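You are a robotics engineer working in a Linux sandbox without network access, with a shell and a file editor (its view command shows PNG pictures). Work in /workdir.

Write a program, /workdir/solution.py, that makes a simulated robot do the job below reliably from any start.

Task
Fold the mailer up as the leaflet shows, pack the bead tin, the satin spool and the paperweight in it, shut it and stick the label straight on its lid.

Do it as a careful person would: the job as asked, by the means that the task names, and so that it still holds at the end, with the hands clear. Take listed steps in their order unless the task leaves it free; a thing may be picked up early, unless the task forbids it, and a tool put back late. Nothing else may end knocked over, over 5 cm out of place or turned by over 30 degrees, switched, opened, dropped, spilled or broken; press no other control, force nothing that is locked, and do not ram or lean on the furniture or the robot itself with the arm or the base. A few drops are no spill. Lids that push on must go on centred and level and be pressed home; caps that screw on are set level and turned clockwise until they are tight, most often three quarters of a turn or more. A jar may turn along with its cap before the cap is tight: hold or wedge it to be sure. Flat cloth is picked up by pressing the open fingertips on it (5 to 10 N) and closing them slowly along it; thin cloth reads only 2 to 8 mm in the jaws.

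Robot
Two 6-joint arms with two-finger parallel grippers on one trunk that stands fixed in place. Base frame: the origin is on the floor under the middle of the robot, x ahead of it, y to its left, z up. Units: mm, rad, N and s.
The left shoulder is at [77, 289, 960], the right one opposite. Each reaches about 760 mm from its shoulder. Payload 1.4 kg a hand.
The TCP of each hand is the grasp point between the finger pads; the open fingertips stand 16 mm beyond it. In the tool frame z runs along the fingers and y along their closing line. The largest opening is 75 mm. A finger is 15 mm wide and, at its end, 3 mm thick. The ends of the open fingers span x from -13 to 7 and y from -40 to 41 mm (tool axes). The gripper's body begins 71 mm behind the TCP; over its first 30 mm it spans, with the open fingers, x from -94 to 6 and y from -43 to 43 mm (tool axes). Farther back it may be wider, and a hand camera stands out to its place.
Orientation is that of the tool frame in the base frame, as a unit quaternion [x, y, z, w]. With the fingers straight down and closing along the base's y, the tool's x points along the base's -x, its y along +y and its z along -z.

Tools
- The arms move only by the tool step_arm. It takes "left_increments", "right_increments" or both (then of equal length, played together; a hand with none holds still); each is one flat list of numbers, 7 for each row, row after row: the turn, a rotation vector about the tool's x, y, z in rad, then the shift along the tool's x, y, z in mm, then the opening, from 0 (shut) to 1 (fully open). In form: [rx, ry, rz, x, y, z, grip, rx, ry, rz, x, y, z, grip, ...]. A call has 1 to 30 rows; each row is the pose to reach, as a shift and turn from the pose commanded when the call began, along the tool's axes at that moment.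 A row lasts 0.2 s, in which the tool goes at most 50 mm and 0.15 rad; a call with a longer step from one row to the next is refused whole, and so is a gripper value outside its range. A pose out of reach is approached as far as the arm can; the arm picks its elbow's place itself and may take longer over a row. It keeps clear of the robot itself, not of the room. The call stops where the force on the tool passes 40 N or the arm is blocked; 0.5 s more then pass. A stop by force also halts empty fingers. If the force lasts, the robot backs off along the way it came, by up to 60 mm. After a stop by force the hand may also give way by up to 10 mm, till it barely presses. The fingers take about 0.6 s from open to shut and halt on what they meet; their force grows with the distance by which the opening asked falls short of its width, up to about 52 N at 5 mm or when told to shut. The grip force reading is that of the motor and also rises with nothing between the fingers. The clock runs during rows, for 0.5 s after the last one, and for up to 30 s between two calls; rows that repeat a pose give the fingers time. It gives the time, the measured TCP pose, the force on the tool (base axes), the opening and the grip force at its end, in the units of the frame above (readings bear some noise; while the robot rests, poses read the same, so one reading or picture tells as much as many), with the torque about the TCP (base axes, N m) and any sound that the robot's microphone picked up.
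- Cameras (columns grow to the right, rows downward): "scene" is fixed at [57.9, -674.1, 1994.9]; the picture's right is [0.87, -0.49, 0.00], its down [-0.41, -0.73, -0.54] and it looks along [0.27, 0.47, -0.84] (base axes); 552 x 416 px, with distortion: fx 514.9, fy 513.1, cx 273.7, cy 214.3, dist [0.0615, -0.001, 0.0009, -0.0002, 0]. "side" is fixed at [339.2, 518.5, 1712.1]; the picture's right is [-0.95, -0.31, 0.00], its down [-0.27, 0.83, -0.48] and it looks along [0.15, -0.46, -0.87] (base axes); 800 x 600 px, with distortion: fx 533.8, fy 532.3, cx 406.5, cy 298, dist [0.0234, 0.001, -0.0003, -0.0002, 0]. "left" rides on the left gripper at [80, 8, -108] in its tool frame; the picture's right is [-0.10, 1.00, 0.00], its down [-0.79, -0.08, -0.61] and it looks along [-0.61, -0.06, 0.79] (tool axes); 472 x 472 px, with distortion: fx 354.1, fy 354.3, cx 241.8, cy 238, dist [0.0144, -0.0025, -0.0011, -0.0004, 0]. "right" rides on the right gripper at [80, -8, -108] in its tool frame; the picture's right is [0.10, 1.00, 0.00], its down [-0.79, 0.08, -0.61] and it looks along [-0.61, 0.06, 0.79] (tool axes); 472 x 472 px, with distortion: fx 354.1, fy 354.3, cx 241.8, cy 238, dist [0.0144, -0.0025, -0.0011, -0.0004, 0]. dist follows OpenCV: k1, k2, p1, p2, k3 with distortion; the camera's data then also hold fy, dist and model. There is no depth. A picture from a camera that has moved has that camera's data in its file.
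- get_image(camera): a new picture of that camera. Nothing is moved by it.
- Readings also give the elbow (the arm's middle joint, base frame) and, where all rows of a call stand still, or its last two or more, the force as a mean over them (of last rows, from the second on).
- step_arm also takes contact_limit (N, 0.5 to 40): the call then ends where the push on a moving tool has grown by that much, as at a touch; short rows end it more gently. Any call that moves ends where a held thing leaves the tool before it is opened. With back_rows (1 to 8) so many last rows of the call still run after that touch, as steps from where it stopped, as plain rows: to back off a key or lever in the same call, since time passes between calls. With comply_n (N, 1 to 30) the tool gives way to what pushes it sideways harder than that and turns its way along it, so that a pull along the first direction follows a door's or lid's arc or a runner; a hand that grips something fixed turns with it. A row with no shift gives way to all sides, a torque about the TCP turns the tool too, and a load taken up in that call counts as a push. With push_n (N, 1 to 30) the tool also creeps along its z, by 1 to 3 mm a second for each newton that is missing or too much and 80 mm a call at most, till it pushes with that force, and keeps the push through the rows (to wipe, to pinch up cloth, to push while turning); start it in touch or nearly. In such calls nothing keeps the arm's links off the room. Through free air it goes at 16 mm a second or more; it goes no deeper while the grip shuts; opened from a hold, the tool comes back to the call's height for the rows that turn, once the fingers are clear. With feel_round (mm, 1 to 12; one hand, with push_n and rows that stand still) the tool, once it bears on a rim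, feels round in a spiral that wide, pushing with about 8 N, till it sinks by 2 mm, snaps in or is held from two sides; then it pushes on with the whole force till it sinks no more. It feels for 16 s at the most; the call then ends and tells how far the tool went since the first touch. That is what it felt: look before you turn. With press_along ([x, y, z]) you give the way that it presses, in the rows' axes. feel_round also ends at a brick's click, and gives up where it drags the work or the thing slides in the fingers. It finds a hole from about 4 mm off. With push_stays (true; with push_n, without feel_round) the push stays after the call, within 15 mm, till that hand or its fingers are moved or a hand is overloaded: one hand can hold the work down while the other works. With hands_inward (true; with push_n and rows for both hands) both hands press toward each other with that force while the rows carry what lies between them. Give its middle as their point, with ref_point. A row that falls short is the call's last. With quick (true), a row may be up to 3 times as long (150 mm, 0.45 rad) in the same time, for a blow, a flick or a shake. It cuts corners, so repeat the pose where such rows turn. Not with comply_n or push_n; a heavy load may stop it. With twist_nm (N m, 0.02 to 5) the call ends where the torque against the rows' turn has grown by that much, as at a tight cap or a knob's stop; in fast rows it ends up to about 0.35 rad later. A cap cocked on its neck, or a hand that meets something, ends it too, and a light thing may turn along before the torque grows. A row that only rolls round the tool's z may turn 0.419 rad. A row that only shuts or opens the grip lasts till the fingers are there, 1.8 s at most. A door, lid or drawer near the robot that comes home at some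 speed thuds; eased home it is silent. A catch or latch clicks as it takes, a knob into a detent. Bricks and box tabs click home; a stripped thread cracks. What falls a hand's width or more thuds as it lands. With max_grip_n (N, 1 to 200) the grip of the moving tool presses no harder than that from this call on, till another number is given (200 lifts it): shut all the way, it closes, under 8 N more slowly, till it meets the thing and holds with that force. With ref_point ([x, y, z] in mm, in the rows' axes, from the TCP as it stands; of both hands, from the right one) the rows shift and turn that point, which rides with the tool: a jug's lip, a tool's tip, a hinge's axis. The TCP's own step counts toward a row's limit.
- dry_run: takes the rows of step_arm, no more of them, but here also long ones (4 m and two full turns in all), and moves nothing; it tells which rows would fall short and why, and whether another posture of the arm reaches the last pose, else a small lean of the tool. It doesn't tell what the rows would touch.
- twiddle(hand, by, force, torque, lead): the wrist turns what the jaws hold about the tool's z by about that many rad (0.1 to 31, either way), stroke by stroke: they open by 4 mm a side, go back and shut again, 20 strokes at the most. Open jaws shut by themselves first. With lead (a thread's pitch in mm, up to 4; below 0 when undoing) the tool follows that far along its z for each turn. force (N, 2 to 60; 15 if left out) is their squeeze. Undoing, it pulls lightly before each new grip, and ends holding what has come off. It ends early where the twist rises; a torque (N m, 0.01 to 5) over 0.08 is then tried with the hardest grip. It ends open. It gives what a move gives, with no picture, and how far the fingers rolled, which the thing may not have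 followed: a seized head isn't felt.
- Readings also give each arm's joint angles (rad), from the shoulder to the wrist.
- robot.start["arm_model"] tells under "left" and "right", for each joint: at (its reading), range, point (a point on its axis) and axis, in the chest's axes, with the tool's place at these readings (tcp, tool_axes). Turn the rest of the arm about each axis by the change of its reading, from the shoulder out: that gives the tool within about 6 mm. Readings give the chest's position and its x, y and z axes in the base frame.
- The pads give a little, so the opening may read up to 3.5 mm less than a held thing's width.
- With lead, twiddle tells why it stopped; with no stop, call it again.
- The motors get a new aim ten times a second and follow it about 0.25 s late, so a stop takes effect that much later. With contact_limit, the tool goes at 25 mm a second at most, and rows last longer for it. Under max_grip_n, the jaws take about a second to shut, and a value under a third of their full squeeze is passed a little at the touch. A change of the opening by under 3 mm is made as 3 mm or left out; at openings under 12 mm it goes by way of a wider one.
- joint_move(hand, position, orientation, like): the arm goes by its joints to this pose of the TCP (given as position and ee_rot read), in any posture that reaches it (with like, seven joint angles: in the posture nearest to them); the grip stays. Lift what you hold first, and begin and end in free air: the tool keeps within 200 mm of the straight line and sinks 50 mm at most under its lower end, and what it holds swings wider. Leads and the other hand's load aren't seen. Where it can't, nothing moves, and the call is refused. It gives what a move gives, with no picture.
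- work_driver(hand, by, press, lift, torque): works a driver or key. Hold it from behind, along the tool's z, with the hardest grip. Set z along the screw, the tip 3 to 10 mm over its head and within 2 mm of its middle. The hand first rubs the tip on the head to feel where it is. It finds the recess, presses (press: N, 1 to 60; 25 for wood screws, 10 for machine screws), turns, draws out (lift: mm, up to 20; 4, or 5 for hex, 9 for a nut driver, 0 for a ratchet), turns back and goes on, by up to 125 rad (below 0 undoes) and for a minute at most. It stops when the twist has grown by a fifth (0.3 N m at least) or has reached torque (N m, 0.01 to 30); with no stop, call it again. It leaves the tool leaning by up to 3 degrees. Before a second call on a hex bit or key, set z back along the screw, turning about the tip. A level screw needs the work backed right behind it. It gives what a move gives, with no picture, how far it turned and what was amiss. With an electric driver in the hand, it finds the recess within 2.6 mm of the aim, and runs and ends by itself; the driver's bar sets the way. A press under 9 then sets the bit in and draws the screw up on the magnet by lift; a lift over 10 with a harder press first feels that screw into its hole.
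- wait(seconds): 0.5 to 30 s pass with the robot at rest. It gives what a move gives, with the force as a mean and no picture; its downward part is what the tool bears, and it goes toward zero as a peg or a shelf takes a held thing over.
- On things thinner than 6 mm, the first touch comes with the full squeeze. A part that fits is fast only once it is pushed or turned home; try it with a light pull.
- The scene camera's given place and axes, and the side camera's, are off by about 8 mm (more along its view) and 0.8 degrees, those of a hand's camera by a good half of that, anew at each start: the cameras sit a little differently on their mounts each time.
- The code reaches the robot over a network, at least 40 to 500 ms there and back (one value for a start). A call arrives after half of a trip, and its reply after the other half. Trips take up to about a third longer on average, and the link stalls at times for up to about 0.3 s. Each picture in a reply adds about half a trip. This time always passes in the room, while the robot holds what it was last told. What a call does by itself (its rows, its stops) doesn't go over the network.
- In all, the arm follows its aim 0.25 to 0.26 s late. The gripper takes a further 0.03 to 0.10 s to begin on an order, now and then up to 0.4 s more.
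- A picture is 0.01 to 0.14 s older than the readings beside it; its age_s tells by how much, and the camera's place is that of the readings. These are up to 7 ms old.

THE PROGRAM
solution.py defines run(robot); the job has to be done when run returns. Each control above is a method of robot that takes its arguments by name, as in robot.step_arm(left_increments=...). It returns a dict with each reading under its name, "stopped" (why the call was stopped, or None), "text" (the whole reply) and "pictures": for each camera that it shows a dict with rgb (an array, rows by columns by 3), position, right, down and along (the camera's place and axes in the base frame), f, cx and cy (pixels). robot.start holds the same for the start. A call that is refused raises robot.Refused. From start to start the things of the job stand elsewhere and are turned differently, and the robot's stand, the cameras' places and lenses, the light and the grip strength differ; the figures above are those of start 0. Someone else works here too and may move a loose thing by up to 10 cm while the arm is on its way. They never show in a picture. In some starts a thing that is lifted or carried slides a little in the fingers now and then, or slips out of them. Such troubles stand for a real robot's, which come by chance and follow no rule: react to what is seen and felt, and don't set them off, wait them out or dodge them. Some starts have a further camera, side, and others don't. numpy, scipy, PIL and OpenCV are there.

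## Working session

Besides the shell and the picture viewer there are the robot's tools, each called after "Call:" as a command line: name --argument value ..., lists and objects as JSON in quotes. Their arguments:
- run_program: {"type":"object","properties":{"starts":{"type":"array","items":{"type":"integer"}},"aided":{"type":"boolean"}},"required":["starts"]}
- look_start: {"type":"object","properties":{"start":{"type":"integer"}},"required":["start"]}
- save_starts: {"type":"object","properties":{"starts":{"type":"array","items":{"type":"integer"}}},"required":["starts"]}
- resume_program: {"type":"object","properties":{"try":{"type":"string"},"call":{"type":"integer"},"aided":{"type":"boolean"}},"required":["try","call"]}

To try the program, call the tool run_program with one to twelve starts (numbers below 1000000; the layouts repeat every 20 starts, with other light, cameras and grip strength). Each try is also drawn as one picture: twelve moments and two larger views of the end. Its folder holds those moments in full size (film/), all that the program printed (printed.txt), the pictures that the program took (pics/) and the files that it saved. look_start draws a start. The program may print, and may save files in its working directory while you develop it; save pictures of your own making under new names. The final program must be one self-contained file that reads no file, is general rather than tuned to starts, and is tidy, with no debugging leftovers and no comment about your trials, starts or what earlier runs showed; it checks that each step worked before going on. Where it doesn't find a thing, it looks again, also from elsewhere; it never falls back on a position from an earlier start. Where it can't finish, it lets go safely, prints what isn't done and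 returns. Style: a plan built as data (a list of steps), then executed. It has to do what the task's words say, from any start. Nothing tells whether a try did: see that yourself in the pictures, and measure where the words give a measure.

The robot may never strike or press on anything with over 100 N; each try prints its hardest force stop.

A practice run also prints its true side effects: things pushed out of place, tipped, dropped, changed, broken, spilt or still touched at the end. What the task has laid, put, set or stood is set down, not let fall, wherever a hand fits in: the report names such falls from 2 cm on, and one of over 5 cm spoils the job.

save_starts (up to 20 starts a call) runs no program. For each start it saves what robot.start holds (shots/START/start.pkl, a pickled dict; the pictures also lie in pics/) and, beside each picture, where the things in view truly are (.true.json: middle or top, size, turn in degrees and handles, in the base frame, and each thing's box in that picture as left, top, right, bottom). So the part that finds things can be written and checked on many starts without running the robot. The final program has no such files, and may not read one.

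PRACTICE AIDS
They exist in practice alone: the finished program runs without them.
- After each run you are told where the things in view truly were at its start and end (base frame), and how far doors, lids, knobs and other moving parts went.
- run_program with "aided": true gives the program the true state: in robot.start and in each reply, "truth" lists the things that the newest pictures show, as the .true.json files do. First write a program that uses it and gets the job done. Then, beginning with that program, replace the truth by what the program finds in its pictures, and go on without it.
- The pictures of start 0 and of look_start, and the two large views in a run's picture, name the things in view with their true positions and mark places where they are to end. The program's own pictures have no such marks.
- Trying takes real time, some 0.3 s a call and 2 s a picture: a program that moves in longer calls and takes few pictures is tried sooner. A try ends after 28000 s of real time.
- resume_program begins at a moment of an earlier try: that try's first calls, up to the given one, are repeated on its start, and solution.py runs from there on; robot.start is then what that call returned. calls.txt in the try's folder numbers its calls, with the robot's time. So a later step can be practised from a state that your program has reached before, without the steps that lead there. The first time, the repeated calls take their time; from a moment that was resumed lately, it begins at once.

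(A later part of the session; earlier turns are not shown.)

```bash
cd /workdir; cat src/40_job.py src/45_look.py src/50_moves.py
```

```text
# ---------------------------------------------------------------- the job

class Job(Machine):
    """What is known of the things, and the steps that are done to them."""

    def __init__(self, robot):
        super().__init__(robot)
        self.box = None             # the mailer's pose
        self.angles = dict.fromkeys(PANELS, 0.0)
        self.stirred = set()        # the panels that have been worked on since the last look
        self.edge = None            # the table's near edge
        self.things = {}            # what else stands on the table, as something to keep clear of
        self.items = {}             # the poses of the tops of the things to pack, and of the label
        self.fixed = {}             # the fixed cameras' true places
        self.woods = {}             # how each camera shows the bare table
        self.rests = {}
        self.holder, self.down = None, 0    # the hand that pins the mailer, and how hard
        self.done = set()           # what has been done that no look can tell
        self.tries = Counter()

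    # ------------------------------------------------------------ looking

    def rest_pose(self, arm):
        """Where a hand waits, and its camera sees the whole mailer from its own side, from as far off as its reach allows."""
        y = 40 * round(self.box.p[1] / 40)
        if (arm.name, y) not in self.rests:
            poses, costs, target = [], [], vec(385, y, TABLE + 50)
            for bearing, rise, distance, roll in product(range(110, 146, 5), range(38, 51, 3), range(380, 501, 15), (-10, 0, 10)):
                ray = -turn(Z, arm.side * bearing) @ vec(cosd(rise), 0, sind(rise))
                R = turn(ray, roll) @ hand(arm.side * bearing + 180, 64 - rise, arm.side * bearing + 180)
                poses.append(Pose(target - distance * ray - R @ arm.true_mount().p, R))
                costs.append(((bearing - 120) / 10) ** 2 + ((rise - 46) / 4) ** 2 + (roll / 12) ** 2 - distance / 20)
            self.rests[arm.name, y] = poses[np.argmin(np.where(arm.posture(poses)[1] > 0.1, costs, np.inf))]
        return self.rests[arm.name, y]

    def resting(self, arm):
        return np.linalg.norm(arm.goal.p - self.rest_pose(arm).p) < 12

    def view(self, name):
        """A picture with its camera's true place."""
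        camera, arm = self.picture(name), getattr(self, name, None)
        camera.pose = arm.pose * arm.true_mount() if arm else self.fixed.get(name, camera.pose)
        hide_robot(camera, self.arms)
        if self.woods.get(name) is None:
            self.woods[name] = camera.wood(80)
        if self.woods[name] is None:
            camera.free[:] = 0
        else:
            camera.balance(self.woods[name])
        return camera

    def views(self):
        for arm in self.arms:
            if not self.resting(arm):
                self.leave(arm)
        self.settle()
        return [self.view(name) for name in ("left", "right", *self.fixed)]

    def aside(self, arm, wide):
        return arm.sweep(Pose((300, arm.side * wide, 960), hand(arm.side * 10)), OPENING)

    def find_blank(self):
        """Take the hands aside, and find the flat blank and, by it, the fixed cameras."""
        names, self.fixed = [name for name in self.robot.start["pictures"] if name not in ("left", "right")], {}
        for wide in (430, 520, 330):
            self.play({arm: self.aside(arm, wide) for arm in self.arms})
            cameras = [self.view(name) for name in names]
            half = [point for cut in CUTS for point in cut]
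            score, self.box = spot(cameras, "mailer", TABLE, np.array(half + [(x, -y) for x, y in half[::-1]]), range(-60, 61, 2), 20,
                                   lambda grid: grid[..., 0] > 150)
            for name, camera in zip(names, cameras):
                share, placed, _ = place_camera(camera, self.box, [np.zeros(6)], (14, 8, 5, 3), (0.015, 8))
                LOG(' blank', name, round(score, 2), round(share, 2), self.box.p, round(self.box.yaw))
                if share > 0.4:
                    self.fixed[name] = placed.pose
            if self.fixed:
                return cameras
        raise Failed("the mailer is not to be seen")

    def view_poses(self, arm, count):
        """Joint readings from which a hand sees the blank well, as unlike each other as its reach allows."""
        rng = np.random.default_rng(0)
        poses = []
        for _ in range(600):
            R = hand(rng.uniform(-110, 110)) @ turn(Y, rng.uniform(-5, 35)) @ turn(X, rng.uniform(-25, 25))
            target = self.box((rng.uniform(-20, 90), rng.uniform(-60, 60), 0))
            pose = Pose(target - R @ (unit(vec(-0.4, 0, 0.92)) * rng.uniform(230, 300) + vec(80, 0, -124)), R)
            if pose.p[2] > 835 and pose.p[0] > 270 and self.box.inv()(pose.p)[0] < 150:
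                poses.append(pose)
        q, room = arm.posture(poses)
        q = q[room > 0.12]
        scaled = q * vec(2, 2, 1.5, 2, 2, 1)
        chosen = [int(np.argmin(np.abs(q[:, 5]) + np.abs(q[:, 4] - 1.57)))]
        while len(chosen) < min(count, len(q)):
            chosen.append(int(np.linalg.norm(scaled[:, None] - scaled[chosen], axis=2).min(axis=1).argmax()))
        return q[sorted(chosen, key=lambda i: q[i, 5])]

    def calibrate(self, arm):
        """Look at the blank from many postures, last from the hand's place of rest, and fit the arm's errors to that."""
        views, seeds = [], [vec(a, b, 0, 0, 0, 0) for a in (0, -2, 2) for b in (0, -2, 2)]
        arm.errors = ARM_PRIOR[0].copy()
        for q in [*self.view_poses(arm, 9), None]:
            self.play({arm: arm.sweep(self.rest_pose(arm)) if q is None else arm.sweep_joints(q)})
            self.settle()
            camera = self.picture(arm.name).at(arm.pose * arm.true_mount())
            share, placed, edges = place_camera(camera, self.box, seeds, (30 if len(views) < 3 else 14, 14, 8, 5, 4))
            if share > 0.62:
                views.append((arm.q, arm.drift, placed, edges))
                fit_arm(arm, views, self.box)
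        misfit = fit_arm(arm, views, self.box, finger_ends([v[2] for v in views], arm.true_mount())) if len(views) > 5 else np.inf
        LOG(arm.name, len(views), round(misfit, 2), (arm.errors - ARM_PRIOR[0]) / ARM_PRIOR[1])
        if misfit > 2.5:
            raise Failed(f"the {arm.name} hand's pictures of the blank do not fit together")

    def on_table(self, grid):
        return (self.edge.inv()(grid)[..., 0] > 10) & (self.things["leaflet"].distance(grid) > 10) & (grid[..., 0] < self.things["leaflet"].pose.p[0] + 40)

    def survey(self, cameras):
        """Find the table's edge and what stands round the mailer."""
        blank = self.box(FLAT_EDGES[0])[:, 0]
        self.edge = spot(cameras, "table", TABLE, np.array([(30, 260), (0, 260), (0, -260), (30, -260)]), range(-12, 13, 2), 30,
                         lambda grid: (np.abs(grid[..., 0] - blank.min() + 35) < 50) & (np.abs(grid[..., 1] - self.box.p[1]) < 40))[1]
        foot = spot(cameras, "leaflet", TABLE, np.array([(60, 205), (0, 205), (0, -205), (60, -205)]), range(-12, 13, 2), 30,
                    lambda grid: (grid[..., 0] > blank.max()) & (np.abs(grid[..., 1] - self.box.p[1]) < 130))[1]
        self.things = {"leaflet": Slab(foot * Pose(R=turn(Y, -66)), [(-20, 260), (340, 260), (340, -260), (-20, -260)], -100, 4)}
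        self.find_items(cameras)
        row = np.array([self.items[name].p for name in ITEMS])
        along = np.linalg.svd(row - row.mean(axis=0))[2][0]
        self.things["board"] = block(flat(*row.mean(axis=0)[:2], np.degrees(np.arctan2(along[1], along[0]))), 133, 63, BOARD + 1)
        self.find_feeder(cameras)
        LOG(' survey edge', self.edge.p, round(self.edge.yaw), 'foot', foot.p, round(foot.yaw), 'board', self.things["board"].pose.p, round(self.things["board"].pose.yaw))

    def find_items(self, cameras):
        """Find each thing to pack: near where it was, or else near the others, or else wherever the right hand reaches."""
        for name in (name for name in ITEMS if name not in self.done):
            places = [(self.items[name].p, 140)] if name in self.items else [(pose.p, 240) for pose in self.items.values()]
            for near, within in places + [(self.right.points[0] * vec(1, 1, 0) + TABLE * Z, 650)]:
                score, pose = spot(cameras, name, TABLE + 22, closed(26 * np.array(ROUND)), [0], 14,
                                   lambda grid: self.on_table(grid) & (np.linalg.norm(grid - near, axis=2) < within))
                LOG('  item', name, round(score, 2), solid_error(name, pose))
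                if score > 0.08:
                    self.note_item(name, pose)
                    break
            if name not in self.items:
                raise Failed(f"the {name} is not to be seen")

    def note_item(self, name, pose):
        on_board = "board" not in self.things or self.things["board"].distance(vec(*pose.p[:2], TABLE)) < 0
        self.items[name] = flat(*pose.p[:2], pose.yaw, TABLE + ITEM + BOARD * on_board)
        self.things[name] = Slab(flat(*pose.p[:2], 0), 29 * np.array(ROUND[::3]), -50, ITEM + BOARD)

    def find_feeder(self, cameras):
        """Find the label's feeder, and look at the label from above."""
        arm, square = self.left, 62 * np.array([(1, 1), (1, -1), (-1, -1), (-1, 1)])
        score, feeder = spot(cameras, "feeder", TABLE + FEEDER / 2, closed(square), range(-45, 45, 10), 20,
                             lambda grid: self.on_table(grid) & (self.edge.inv()(grid)[..., 0] > 50))
        LOG('  feeder', round(score, 2), feeder.p)
        self.things["feeder"] = block(flat(*feeder.p[:2], feeder.yaw), 80, 80, FEEDER + 1)
        near, mount = flat(feeder.p[0] - 25, feeder.p[1], 0, TABLE + FEEDER), arm.true_mount()
        Rs = [hand(yaw) @ turn(Y, lean) for lean in (0, 10, -10, 20, -20) for yaw in (0, 25, -25, 50)]
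        poses = [Pose(near.p - R @ (mount.p + 270 * unit(vec(-0.34, 0, 0.94))), R) for R in Rs]
        self.travel(arm, poses[np.argmax(np.minimum(arm.posture(poses)[1], 0.15))], OPENING)
        self.settle()
        self.items["label"] = find_solid(self.view(arm.name), "label", LABEL, 0, near, range(-60, 61, 5))
        self.things["feeder"] = block(self.items["label"] * Pose((39, 0, -FEEDER)), 62, 62, FEEDER + 1)

    def set_up(self):
        def measure():
            cameras = self.find_blank()
            for arm in self.arms:
                self.calibrate(arm)
                if arm is self.left:
                    self.play({arm: self.aside(arm, 480)})
            self.play({self.left: self.left.sweep(self.rest_pose(self.left))})
            for name, camera in zip([name for name in self.robot.start["pictures"] if name not in ("left", "right")], cameras):
                camera.pose = self.fixed.get(name, camera.pose)
            self.survey(cameras + self.views())
            self.done.add("set up")

        return 0, measure

    def backdrop(self, camera):
        """Where a picture shows the leaflet, or what lies beyond the table's edge."""
        grid = camera.on_level(np.mgrid[:camera.lit.shape[0]:8, :camera.lit.shape[1]:8][::-1].reshape(2, -1).T, TABLE)
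        return cv2.resize(np.uint8(~self.on_table(grid)).reshape(-(-camera.lit.shape[0] // 8), -1), camera.lit.shape[::-1])

    def estimate(self, cameras):
        """See where the mailer is and how its creases stand, starting from what should have become of it."""
        sights, box, angles = [Sight(camera, self.backdrop(camera)) for camera in cameras], self.box, self.angles
        if "floor" in self.stirred:
            box = seek_place(sights, box, angles, 16)
        angles = seek_angles(sights, box, angles, self.stirred | {"back wall"}, 2)
        for _ in range(3):
            box, angles = refine(sights, seek_place(sights, box, angles, 8), angles)
            angles, before = seek_angles(sights, box, angles, HINGES, 8), angles
            if angles == before:
                break
        self.box, self.angles = box, {**angles, "floor": 0.0}
        for side in (side for side in SIDES if angles[side + " outer wall"] > 80):
            self.angles.update({name: 90.0 for name in HINGES if side in name and ("wall" in name or "ear" in name and angles[name] > 45)})

    def look(self):
        self.cameras = self.views()
        self.estimate(self.cameras)
        self.stirred = set()

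    # ------------------------------------------------------------ moving about

    def other(self, arm):
        return self.right if arm is self.left else self.left

    def room(self, arm, rows, angles=None, touching=(), other_rows=None, finger=0, slack=6):
        """For each thing, the room round an arm in each of these rows. The fingers, or one, may meet the touching panels."""
        centres, radii = balls = arm_balls(arm, rows)
        free = hand_balls(arm.side)[:FINGER_BALLS, 4] * finger >= 0
        room = {name: (thing.distance(centres) - radii)[:, FINGER_BALLS * (name in touching):].min(axis=1) for name, thing in self.things.items()}
        room["table"] = (centres[..., 2] - radii - TABLE)[:, FINGER_BALLS:].min(axis=1)
        tips = centres[:, :6]
        room["table's edge"] = np.where(tips[..., 2] < TABLE + 20, self.edge.inv()(tips)[..., 0], 1000).min(axis=1)
        for name, pose in panel_poses(self.box, {**self.angles, **(angles or {})}).items():
            behind = 50 * (name.replace("lid wing", "back ear") in set(touching) - {name})     # an ear is pushed past its wing
            gaps = Slab(pose, PANELS[name][3], -behind, CARD).distance(centres) - radii
            gaps[:, :FINGER_BALLS] += slack + 1000 * free * (name in touching)
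            room[name] = gaps.min(axis=1)
        sent = arm_balls(arm, rows, sent=True)
        room["stand"] = (PLINTH.distance(sent[0]) - radii).min(axis=1)
        room["trunk"] = (TRUNK.distance(sent[0]) - radii)[:, :-10].min(axis=1)
        if other_rows != []:
            other = self.other(arm)
            other_rows = other_rows or [(other.aim, other.grip, other.wrench)]
            theirs, theirs_sent = arm_balls(other, other_rows), arm_balls(other, other_rows, sent=True)
            room["other arm"] = np.min([gap(balls, theirs), gap(sent, theirs) + 4, gap(balls, theirs_sent) + 4, gap(sent, theirs_sent) + 4], axis=0)
        return room

    def clearance(self, arm, rows, **options):
        """The least room round an arm along these rows, and what it is to."""
        return min((gaps.min(), name) for name, gaps in self.room(arm, rows, **options).items())

    def lack(self, arm, stops, opening):
        """How much room a way through these joint readings lacks. It should have that of its ends, and more away from them."""
        rows = arm.sweep_joints(*stops, opening=opening, pace=0.028)
        tips, lacks = arm.chain(np.array([row[0] for row in rows]))[0], {}
        away = [0.1 * np.linalg.norm(tips - tips[end], axis=1) for end in (0, -1)]
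        for name, gaps in self.room(arm, rows).items():
            lacks[name] = np.maximum(0, np.minimum(np.minimum(gaps[0] + away[0], gaps[-1] + away[1]), 18) - gaps)
        worst = max(lacks, key=lambda name: lacks[name].max())
        return lacks[worst].max() + 0.02 * np.sum(list(lacks.values())), worst

    def travel(self, arm, pose, opening=None, must=False):
        """Take a hand through free air to a pose: by the first plain way that leaves room, or else by one mended at random."""
        def aside(p, back, up, *level):
            return p.shifted(vec(*level or (0, 0), up) - back * p.R[:, 2])

        here, rng, shifts = arm.goal, np.random.default_rng(0), [(0, 60), (70, 0), (50, 80), (0, 150)]
        shifts += list(rng.uniform((0, 0, -70, -90), (80, 110, 60, 90), (14, 4)))
        q, joints = arm.posture([pose] + [aside(p, *shift) for p in (here, pose) for shift in shifts])
        if joints[0] < 0.04:
            q[0] = arm.nearest(pose, q[0])
        goal, (outs, ins) = q[0], np.split(np.where(joints[1:, None] > 0.05, q[1:], np.repeat([arm.aim, q[0]], len(shifts), axis=0)), 2)
        ways = [(arm.aim, goal)] + [way for out, back in zip(outs, ins) for way in ((out, goal), (arm.aim, back), (out, back))]
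        best = (np.inf,)
        for i in range(220):
            if i < len(ways):
                way = np.linspace(*ways[i], 3)
            else:
                way = best[2] + rng.normal(0, rng.choice((0.05, 0.12, 0.3)), (3, 6)) * vec(0.6, 0.6, 0.6, 1, 1, 1.5) * (rng.random((3, 1)) < 0.6)
                way = np.clip(way, *(arm.limits + (0.08, -0.08)).T)
            best = min(best, (*self.lack(arm, [*way, goal], opening), way), key=lambda b: b[0])
            if best[0] < 2.5 + i / 60:
                break
        if best[0] > 2.5: LOG('   travel', arm.name, round(best[0]), best[1], i)
        if best[0] > 14 and not must:
            raise Failed(f"the {arm.name} hand finds no way past the {best[1]}")
        self.play({arm: arm.sweep_joints(*best[2], goal, opening=opening)})

    def leave(self, arm):
        self.travel(arm, self.rest_pose(arm), OPENING, must=True)

    def make_way(self, arm):
        """Take the other hand aside, unless it is at work."""
        if self.resting(self.other(arm)):
            self.play({self.other(arm): self.aside(self.other(arm), 470)})

    def let_go(self):
        """After a mishap: stop pressing, open the fingers a little, draw the hands back and take them away."""
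        self.stirred.add("floor")
        for way in (lambda arm: -arm.pose.R[:, 2], lambda arm: Z, lambda arm: unit(Z + arm.side * Y), lambda arm: arm.side * Y):
            for arm in sorted(self.arms, key=lambda arm: arm.name == self.holder):
                try:
                    if arm.pose.p[2] < TABLE + 240 and not self.resting(arm):
                        arm.load, here = 0.0, arm.pose
                        self.press_on(arm, Press(), here, arm.opening + 14, *[here] * 3, max_grip_n=200)
                        self.move(arm, here.shifted(45 * way(arm)), step=8)
                    with suppress(self.robot.Refused):
                        self.regain(arm)
                    if not self.resting(arm):
                        self.leave(arm)
                except (Failed, self.robot.Refused) as trouble:
                    print(f"drawing back: {trouble}"); LOG('!!  back', trouble)
        self.holder, self.down = None, 0

    def crease(self, name, along=0.0):
        """A crease's frame as it stands now, moved along the crease."""
        return panel_poses(self.box, self.angles)[PANELS[name][0]] * CREASES[name] * Pose((0, along, 0))

    def key_rows(self, arm, keys):
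        """Rows for a list of Keys, and the least room that the joints have in them."""
        q, room = arm.posture([key.pose for key in keys])
        at, force, torque = np.swapaxes([(key.pose.R @ key.press.at, key.press.force, key.press.torque) for key in keys], 0, 1)
        return list(zip(q, [key.opening / OPENING for key in keys], np.c_[force, np.cross(at, force) + torque])), room

    def rate(self, arm, keys, touching):
        """How much room a stroke leaves, and to what."""
        rows, joints = self.key_rows(arm, keys)
        if joints.min() < 0.04:
            return -100.0, "reach"
        return min([(joints.min() * 150, "joints")] + [self.clearance(arm, [row], angles=key.angles, touching=touching, other_rows=[])
                                                       for row, key in zip(rows, keys)])

    def pins(self, spots, down, work):
        """Keys in which fingertips bear on one of these spots, each with how near the work comes to shifting it."""
        leans = [(0, 0)] + [(lean, towards) for lean in (18, 36) for towards in range(0, 360, 45)]
        hands = [(hand(yaw, *lean), 0) for yaw in range(-120, 121, 30) for lean in leans]
        hands += [(hand(yaw) @ turn(Y, lean), opening) for yaw in range(-135, 136, 15) for lean in (-30, -15, 0, 15, 30, 42) for opening in PINS]
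        keys = [Key(Pose((x, y, CARD + 6 * abs(R[2, 0]) + 2.7 * abs(R[2, 1])), R), opening) for x, y in spots for R, opening in hands]
        tips = np.array([key.pose(np.outer((-0.5, 0.5), Y) * key.opening) for key in keys])
        on_card = np.min([Slab(Pose(), PANELS[name][3], -99, 99).distance(tips) for name in self.lying(work)], axis=0).max(axis=1) < -7
        places, forces = np.array([key.pose(key.press.at) for key in work]), np.array([key.press.force for key in work])
        strain = np.abs(np.cross(places - self.box(tips.mean(axis=1))[:, None], forces)[..., 2]).max(axis=1)
        strain /= down * np.array([20 + key.opening / 2 for key in keys])
        for wall in (name for name in PANELS if PANELS[name][0] == "floor"):
            edge = self.crease(wall)
            lifting = (np.cross(places - edge.p, forces) @ edge.R[:, 1]).max()
            strain = np.maximum(strain, lifting / (160 + 0.7 * down * np.maximum(0, -edge.inv()(self.box(tips))[..., 0]).mean(axis=1)))
        return [(Key(self.box * keys[i].pose, keys[i].opening), strain[i]) for i in np.nonzero(on_card & (strain < 1.15))[0]]

    def pinches(self, arm, name):
        """Keys in which a hand takes the standing front wall, or the lid by way of a flat wing, by its faces, as for pins."""
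        if name == "lid":
            keys = [self.astride(name, (x, arm.side * 68), turn(Y, 90) @ hand(yaw) @ turn(Y, lean * arm.side * np.sign(yaw)), {}, 30)
                    for x in (190, 198) for yaw in (-90, 90) for lean in (38, 48, 58, 68)]
        else:
            upright = np.clip(86, self.angles[name], self.angles[name] + 4)
            keys = [self.astride(name, (-106, arm.side * y), turn(Y, -90) @ hand(yaw) @ turn(Y, lean), {name: upright}, 22)
                    for y in (0, 18, 35, 50) for yaw in (-90, 90) for lean in (-30, -15, 0, 15, 30, 45)]
        for key in keys:
            key.pinch = True
        return [(key, 0.0) for key in keys]

    def lying(self, work):
        """The panels that stay flat on the table during a stroke."""
        poses = panel_poses(self.box, {**self.angles, **next(key for key in work if key.peak).angles})
        return [name for name, pose in poses.items() if pose(CORNERS[name])[:, 2].max() < TABLE + 5]

    def best_pin(self, arm, spots, down, work):
        """How well, and in what Key, a hand can best hold the mailer while the other works: at a spot, or by a named panel."""
        named = isinstance(spots, str)
        options = self.pinches(arm, spots) if named else self.pins(spots, down, work)
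        if not options:
            return -np.inf, None
        rows, joints = self.key_rows(arm, [key.backed(up) for up in (0, 45) for key, _ in options])
        fit = np.nonzero(joints.reshape(2, -1).min(axis=0) > 0.1)[0]
        if not len(fit):
            return -np.inf, None
        keys, strain = zip(*[options[i] for i in fit])
        hardest = max(work, key=lambda key: np.linalg.norm(key.press.force[:2]))
        rows = [(*rows[i][:2], self.bracing(key.pose, down, hardest).wrench(key.pose)) for i, key in zip(fit, keys)]
        work_rows, touching = self.key_rows(self.other(arm), work)[0], self.lying(work) + [spots, arm.name + " lid wing"][:named * (1 + (spots == "lid"))]
        rooms = [self.room(arm, rows, key.angles, touching, [] if i else work_rows[::2], slack=0) for i, key in enumerate(work[1::5] + [key for key in work if key.peak])]
        room = np.min([gaps for room in rooms for gaps in room.values()], axis=0)
        score = np.minimum(room, 16) + 0.05 * room - 6 * np.array(strain)
        score -= [10 * (1 + key.pose.R[2, 2]) + 0.08 * max(0, arm.side * (self.box.p[1] - key.pose.p[1])) for key in keys]
        best = score.argmax()
        P = self.box.inv() * keys[best].pose; LOG('   pin', arm.name, P.p, keys[best].opening, P.R[:, 0], P.R[:, 2], 'twist', round(strain[best], 2), min((round(g[best]), n) for r in rooms for n, g in r.items()))
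        return score[best], keys[best]

    def bracing(self, pose, down, key):
        """What a pinning hand presses with, so as to take most of what the other hand pushes with."""
        push = key.press.force * vec(1, 1, 0)
        share = np.clip(1 - 0.35 * down / (np.linalg.norm(push) + 1e-6), 0.4, 1)
        return Press(-down * Z - share * push, torque=-share * np.cross(key.pose(key.press.at) - pose.p, push) * Z)
```

```bash
cd /workdir; cat src/55_shift.py src/70_pack.py src/75_lid.py
```

```text
    def best_key(self, options, touching, other_rows=[]):
        """Of these (arm, key, cost), the one with most room at the key and on the way to it: (cost, arm, key)."""
        best = (np.inf,)
        for arm in self.arms:
            mine = [(key, cost) for a, key, cost in options if a is arm]
            if mine:
                rows, joints = self.key_rows(arm, [key.backed(up) for up in (0, 45) for key, _ in mine])
                room = np.min([100 * joints, *self.room(arm, rows, None, touching, other_rows).values()], axis=0).reshape(2, -1).min(axis=0)
                costs = 18 - np.minimum(room, 18) + [cost for _, cost in mine]
                best = min(best, (costs.min(), arm, mine[costs.argmin()][0]), key=lambda b: b[0])
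        LOG('  best_key', round(best[0], 1), best[1].name, (self.box.inv() * best[2].pose).p, (self.box.inv() * best[2].pose).R.T.ravel())
        return best

    def reach(self, arm, key):
        """Bring the fingertips to a key along the fingers, having made up for what they miss by just before it."""
        self.make_way(arm)
        self.travel(arm, key.backed(45).pose, key.opening)
        self.move(arm, key.backed(10).pose, key.backed(10).pose, step=10)
        key = key.aimed(key.backed(10).pose.p - arm.pose.p)
        self.move(arm, key.pose, key.pose, step=4)
        return key

    # ------------------------------------------------------------ shifting the mailer

    def free_place(self, x, y, yaw):
        """The pose nearest to this one to which the mailer can be slid with room round it, and stays on the table."""
        poses = panel_poses(Pose(), self.angles)
        points = np.vstack([poses[name](np.c_[rim + (np.roll(rim, 1, axis=0) - rim) * t, np.zeros(len(rim))])
                            for name in PANELS for rim in [np.array(PANELS[name][3])] for t in (0, 0.33, 0.67)])
        places = [flat(x + dx, v, yaw) for dx in range(-70, 51, 10) for v in range(-120, 261, 10)]
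        moved = np.array([[self.box.towards(place, t)(points) for t in (0, 0.3, 0.6, 1)] for place in places])
        gaps = np.min([thing.distance(moved).min(axis=2) for thing in self.things.values()], axis=0)
        costs = [((place.p[0] - x) / 14) ** 2 + ((place.p[1] - y) / 50) ** 2 + max(0, 66 - self.edge.inv()(place.p)[0]) ** 2 / 10 for place in places]
        costs += np.maximum(0, 28 - gaps[:, 3]) ** 2 / 20 + np.maximum(0, np.minimum(gaps[:, 0], 8) - gaps.min(axis=1)) ** 2
        return places[np.argmin(costs)]

    def shift(self, target):
        """Slide the mailer to a place, in the way that leaves more room. A way that has failed counts as tighter."""
        flaps = max(abs(self.angles[side + " outer wall"]) + abs(self.rolled(side)) for side in SIDES)
        ways = [way for way, possible in ((self.slide, flaps < 20), (self.drag, self.angles["front wall"] > 60)) if possible]
        cost, action, way = min([(cost + 8 * self.tries[way.__name__], action, way) for way in ways for cost, action in [way(target)]],
                                key=lambda option: option[0], default=(np.inf, None, None))
        LOG(' shift', target.p[:2], round(target.yaw), way and way.__name__, round(cost))
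        if cost > 40:
            raise Failed("the hands cannot slide the mailer")
        self.stirred = {"floor"}
        self.tries[way.__name__] += 1
        action()
        self.box = target
        self.look()
        if self.near(target):
            self.tries[way.__name__] = 0

    def slide(self, target):
        """Slide the mailer over the table, with two fingertips on each of its side flaps."""
        def go():
            for arm, grip in keys.items():
                self.pin(arm, Key(start * grip, PINS[1]), 6)
            count = 2 + int(max(np.linalg.norm((target * grip).p - (start * grip).p) for grip in keys.values()) / 4)
            ways = {arm: [start.towards(target, t) * grip for t in np.linspace(0, 1, count)] for arm, grip in keys.items()}
            self.play({arm: arm.line(Press(2.5 * unit(way[-1].p - way[0].p) - 6 * Z), *way, way[-1]) for arm, way in ways.items()})
            for _ in range(3):
                lags = {arm: ((target * grip).p - arm.pose.p) * vec(1, 1, 0) for arm, grip in keys.items()}
                if np.linalg.norm(list(lags.values()), axis=1).max() > 3:
                    self.play({arm: arm.line(*[arm.goal.shifted(lag)] * 2, step=4) for arm, lag in lags.items()})
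            self.play({arm: arm.line(Press(-6 * Z), *[Pose((*arm.pose.p[:2], arm.goal.p[2]), arm.goal.R)] * 2, step=5) for arm in self.arms})
            self.box = target
            for arm in self.arms:
                self.unpin(arm, Key(arm.goal, PINS[1]))
                self.leave(arm)

        start, keys, cost = self.box, {}, 0
        for arm in self.arms:
            grips = [Pose((0, arm.side * y, CARD + 6 * abs(R[2, 0])), R) for y in (115, 135, 180, 200) for yaw in range(-120, 121, 15)
                     for R in (hand(yaw) @ turn(Y, lean) for lean in (0, 15, -15, 30))]
            rooms = []
            for self.box in (target, start):
                rows, joints = self.key_rows(arm, [Key(self.box * grip, PINS[1]).backed(up) for up in (0, 45) for grip in grips])
                rooms += [joints * 100, *self.room(arm, rows, touching=[n for n in PANELS if "wall" in n and arm.name in n], other_rows=[]).values()]
                centres, radii = arm_balls(arm, rows)
                rooms.append((arm.side * self.box.inv()(centres)[..., 1] - radii)[:, :-8].min(axis=1) - 10)
            room = np.minimum(np.reshape(rooms, (-1, len(grips))).min(axis=0), 20)
            best = np.argmax(room - [10 * grip.R[2, 2] + 0.02 * abs(grip.p[1]) for grip in grips])
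            keys[arm], cost = grips[best], max(cost, 18 - room[best])
        return cost, go

    def drag(self, target):
        """Slide the mailer by its front wall or, once it is shut, with two fingertips on its lid."""
        def go():
            at = self.reach(arm, key).pose
            end = target * start.inv() * at
            self.move(arm, Press(-5 * Z) if shut else 0.0, *[at] * 5); show(self, 'pinched', arm)
            self.move(arm, end, end, end, step=6, swing=2); show(self, 'dragged', arm)
            self.box = target
            end = Pose((*arm.pose.p[:2], end.p[2]), end.R)
            self.move(arm, Press(), key.opening, *[end] * 3, end.shifted(-45 * end.R[:, 2]), step=10)
            self.leave(arm)

        start, shut, options = self.box, self.angles["lid"] > 75, []
        touching = ["lid" if shut else "front wall"]
        for arm in self.arms:
            on_lid = [Key(start * Pose((0, 0, WALL + 6 * abs(R[2, 0])), R), PINS[0]) for yaw in range(-90, 91, 30) for R in (hand(yaw), hand(yaw) @ turn(Y, -15))]
            keys, self.box = on_lid if shut else [key for key, _ in self.pinches(arm, "front wall")], target
            rows, joints = self.key_rows(arm, [Key(target * start.inv() * key.pose, key.opening) for key in keys])
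            later, self.box = np.min([100 * joints, *self.room(arm, rows, None, touching, []).values()], axis=0), start
            options += [(arm, key, 10 * (1 + key.pose.R[2, 2]) + 2 * max(0, 10 - room)) for key, room in zip(keys, later)]
        cost, arm, key = self.best_key(options, touching)
        return cost, go

    # ------------------------------------------------------------ packing

    def grasp_key(self, name):
        """The Key in which the right hand takes a thing by its sides, leaning so that it will fit into the mailer."""
        item = self.items[name]
        keys = [(self.right, Key(Pose(item.p - 12 * Z, hand(yaw) @ STOOP), OPENING), abs(yaw - 90 - self.box.yaw) / 60)
                for yaw in wrap(item.yaw + np.arange(0, 360, 90 if name == "paperweight" else 15))]
        return self.best_key(keys, [name, "board"])[2]

    def see_item(self, name, near):
        self.settle()
        return find_solid(self.view("right"), name, ITEMS[name], ITEM, near, range(-45, 45, 10) if name == "paperweight" else [0])

    def pick(self, name):
        """Go over a thing, and look till it is where the hand is headed for. Then lift it."""
        arm = self.right
        for _ in range(4):
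            before = self.items[name]
            self.travel(arm, self.grasp_key(name).backed(60).pose, OPENING)
            self.note_item(name, self.see_item(name, before))
            if np.linalg.norm(self.items[name].p - before.p) < 10 and abs(wrap(self.items[name].yaw - before.yaw, 90)) < 15:
                break
        key = self.reach(arm, self.grasp_key(name)); show(self, 'at', arm)
        self.move(arm, 0.0, *[key.pose] * 7, max_grip_n=20); show(self, 'grip', arm)
        if not 42 < arm.opening < 54:
            raise Failed(f"the fingers have not got the {name} squarely")
        arm.load = 28.0
        del self.things[name]
        self.move(arm, key.pose.shifted(70 * Z), step=12); show(self, 'up', arm)

    def in_mailer(self, points):
        return np.all(np.abs(self.box.inv()(points)[..., :2]) < (HALF_X, HALF_Y), axis=-1)

    def set_down(self, name, place, rim, over):
        """Lower what the right hand holds into the mailer till it rests, and let go. If it slips, it lies under the hand."""
        arm, near = self.right, place.shifted(12 * Z)
        try:
            self.travel(arm, over)
            self.move(arm, rim, near, near, step=8); show(self, 'over', arm)
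            down = place.shifted(near.p - arm.pose.p)
            self.move(arm, down, down.shifted(-3 * Z), down.shifted(-3 * Z), step=3); show(self, 'down', arm)
        finally:
            arm.load, self.items[name] = 0.0, flat(*arm.pose.p[:2], 0, TABLE + ITEM)
        self.move(arm, arm.opening + 9, *[arm.goal] * 3, down.shifted(rim.p - place.p), over, OPENING, over, over, step=10, max_grip_n=200); show(self, 'out', arm)

    def pack(self, name, y, layer):
        """Take a thing from the board, set it down in the mailer, and look that it is there."""
        def put():
            self.find_items(self.cameras)
            if self.in_mailer(self.items[name].p):
                self.things.pop(name, None)
                self.travel(arm, over, OPENING)
            else:
                self.pick(name)
                self.set_down(name, place, rim, over)
            self.settle()
            score, _ = spot([self.view(arm.name)], name, place.p[2] + 12, closed(26 * np.array(ROUND)), [0], 10, self.in_mailer); LOG('  packed', name, round(score, 2), solid_error(name, _)); items_in_box(self)
            if score > 0.08 or self.tries["pack the " + name] >= 2:
                self.done.add(name)

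        arm, place = self.right, self.box * Pose((-2, y, CARD + ITEM * layer + 6), hand(90) @ STOOP)
        rim, over = place.shifted((64 - ITEM * layer) * Z), place.shifted(self.box.R @ vec(-10, 0, 82 - ITEM * layer))
        room = self.rate(arm, [Key(pose, 56) for pose in (place, place.towards(rim, 0.5), rim, over)], ["floor"])
        LOG('  place', room)
        return 16 - min(16, room[0]), put

    # ------------------------------------------------------------ shutting

    def fold_tuck(self):
        places = [(arm, "tuck", (267, arm.side * y)) for arm in self.arms for y in (0, 25)]
        return self.push(places, "tuck", 130, "lid", ((24, 1), (24, -1), (0, 0)), down=3)

    def fold_wing(self, side):
        """Push at the wing's foot, where that does not tip the lid."""
        s, wing = 1 if side == "left" else -1, side + " lid wing"
        places = [(getattr(self, side), wing, (x, s * y)) for x, y in ((150, 114), (156, 119))]
        return self.push(places, wing, 171, "front wall", ((24, 1), (24, -1), (0, 0)), lambda a, load: {"lid": self.angles["lid"] + load * np.interp(a, (20, 100, 150), (6, 0, -2))}, dwell=1 if self.angles[wing] < 60 else 8, down=6)

    def straighten_wing(self, side):
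        """A wing that has been bent before its time is in the way of the side's flap."""
        wing = side + " lid wing"
        places = [(getattr(self, side), wing, (x, SIDES[side] * y)) for x, y in ((150, 114), (165, 122), (185, 122))]
        return self.push(places, wing, -22, "lid", ((24, 1), (24, -1), (0, 0)), down=3)

    def shut_keys(self, y, yaw):
        """Take the fold between lid and tuck flap in the open jaws, swing it down so that the flap passes inside the front
        wall, and then press the lid home with the rear finger."""
        low, bent, tucked, keys = self.angles["lid"], self.angles["tuck"], 118, []
        states = [(low, a, 12, 0) for a in np.linspace(bent - 10, tucked, 6)]
        states += [(a, tucked, np.interp(a, (15, 55), (12, 20)), 0) for a in np.linspace(low, 70, 3 + int((70 - low) / 6))[1:]]
        states += [(70, 105, 14, 4), (70, 105, 8, 8), (70, 105, 3, 14), (71, 104, 0, 24), (74, 102, 0, 24), (78, 100, 0, 24), (84, 95, 0, 24), (90, 90, 0, 24), (92, 90, 0, 24)]
        for lid, tuck, lean, wider in states:
            poses = panel_poses(self.box, {**self.angles, "lid": lid, "tuck": tuck})
            R = self.box.R @ turn(Y, -lean) @ hand(yaw)
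            back, on_lid, on_tuck = R[:, 1] * np.sign(R[:, 1] @ self.box.R[:, 0]), poses["lid"].R[:, 2], poses["tuck"].R[:, 2]
            if not wider:
                front = poses["tuck"]((221.5 + 42, y, 0))
                opening = max((front - poses["lid"].p) @ on_lid / -(back @ on_lid), (poses["lid"]((222.5, y, 0)) - front) @ back)
                opening += np.interp(tuck, (95, tucked), (6, 0))
                rear, grasp = front + opening * back, (poses["lid"].inv()(front + opening * back), opening)
                bending = max(0, tuck - bent) / (peak_for(bent) - bent) * strength("tuck") / 42
                force = bending * on_tuck + np.interp(lid - low, (0, 10, 50), (0, 3, 4)) * on_lid
            else:
                rear, opening = poses["lid"](grasp[0]), min(72, grasp[1] + wider)
                force = np.interp(lid, (70, 84, 92), (3.5, 5, 10)) * on_lid
            keys.append(Key(Pose(rear - opening / 2 * back, R), opening, Press(force), {"lid": lid, "tuck": tuck}))
            keys[-1].firm = lid == 70 and not wider
        keys[-3].peak = True
        return [keys[0].backed(20)] + keys + [keys[-1].backed(5), keys[-1].backed(50)]

    def shut(self):
        def close():
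            self.stirred = {"lid", "tuck", "left lid wing", "right lid wing"}
            self.make_way(arm)
            self.travel(arm, keys[0].pose, keys[0].opening)
            off = self.track(arm, keys[1:-4])
            self.follow(arm, [key.aimed(off) for key in keys[-4:-2] + keys[-3:-2] * 4]); show(self, 'pressed', arm)
            self.follow(arm, keys[-2:], step=7); show(self, 'off')
            self.angles.update(lid=90, tuck=90)
            self.leave(arm)

        options = [(arm, self.shut_keys(y * arm.side, yaw)) for arm in self.arms for y in (0, 15) for yaw in (-90, 90)]
        costs = [16 - min(16, self.rate(arm, keys, ["lid", "tuck"])[0]) for arm, keys in options]
        LOG('  shut', np.round(costs))
        arm, keys = options[int(np.argmin(costs))]
        return min(costs), close

    def press_lid(self):
        """Press the lid's front edge down till the fingertips are level with the rim."""
        def press():
            self.stirred = {"lid"}
            self.pin(arm, key, 12)
            self.move(arm, *[key.pose] * 5); show(self, 'pressed', arm)
            if arm.pose.p[2] < key.pose.p[2] + 6:
                self.angles.update(lid=90, tuck=90)
                self.done.add("lid")
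            self.unpin(arm, key)

        cost, arm, key = self.dab_key(-32, self.arms)
        return cost, press
```

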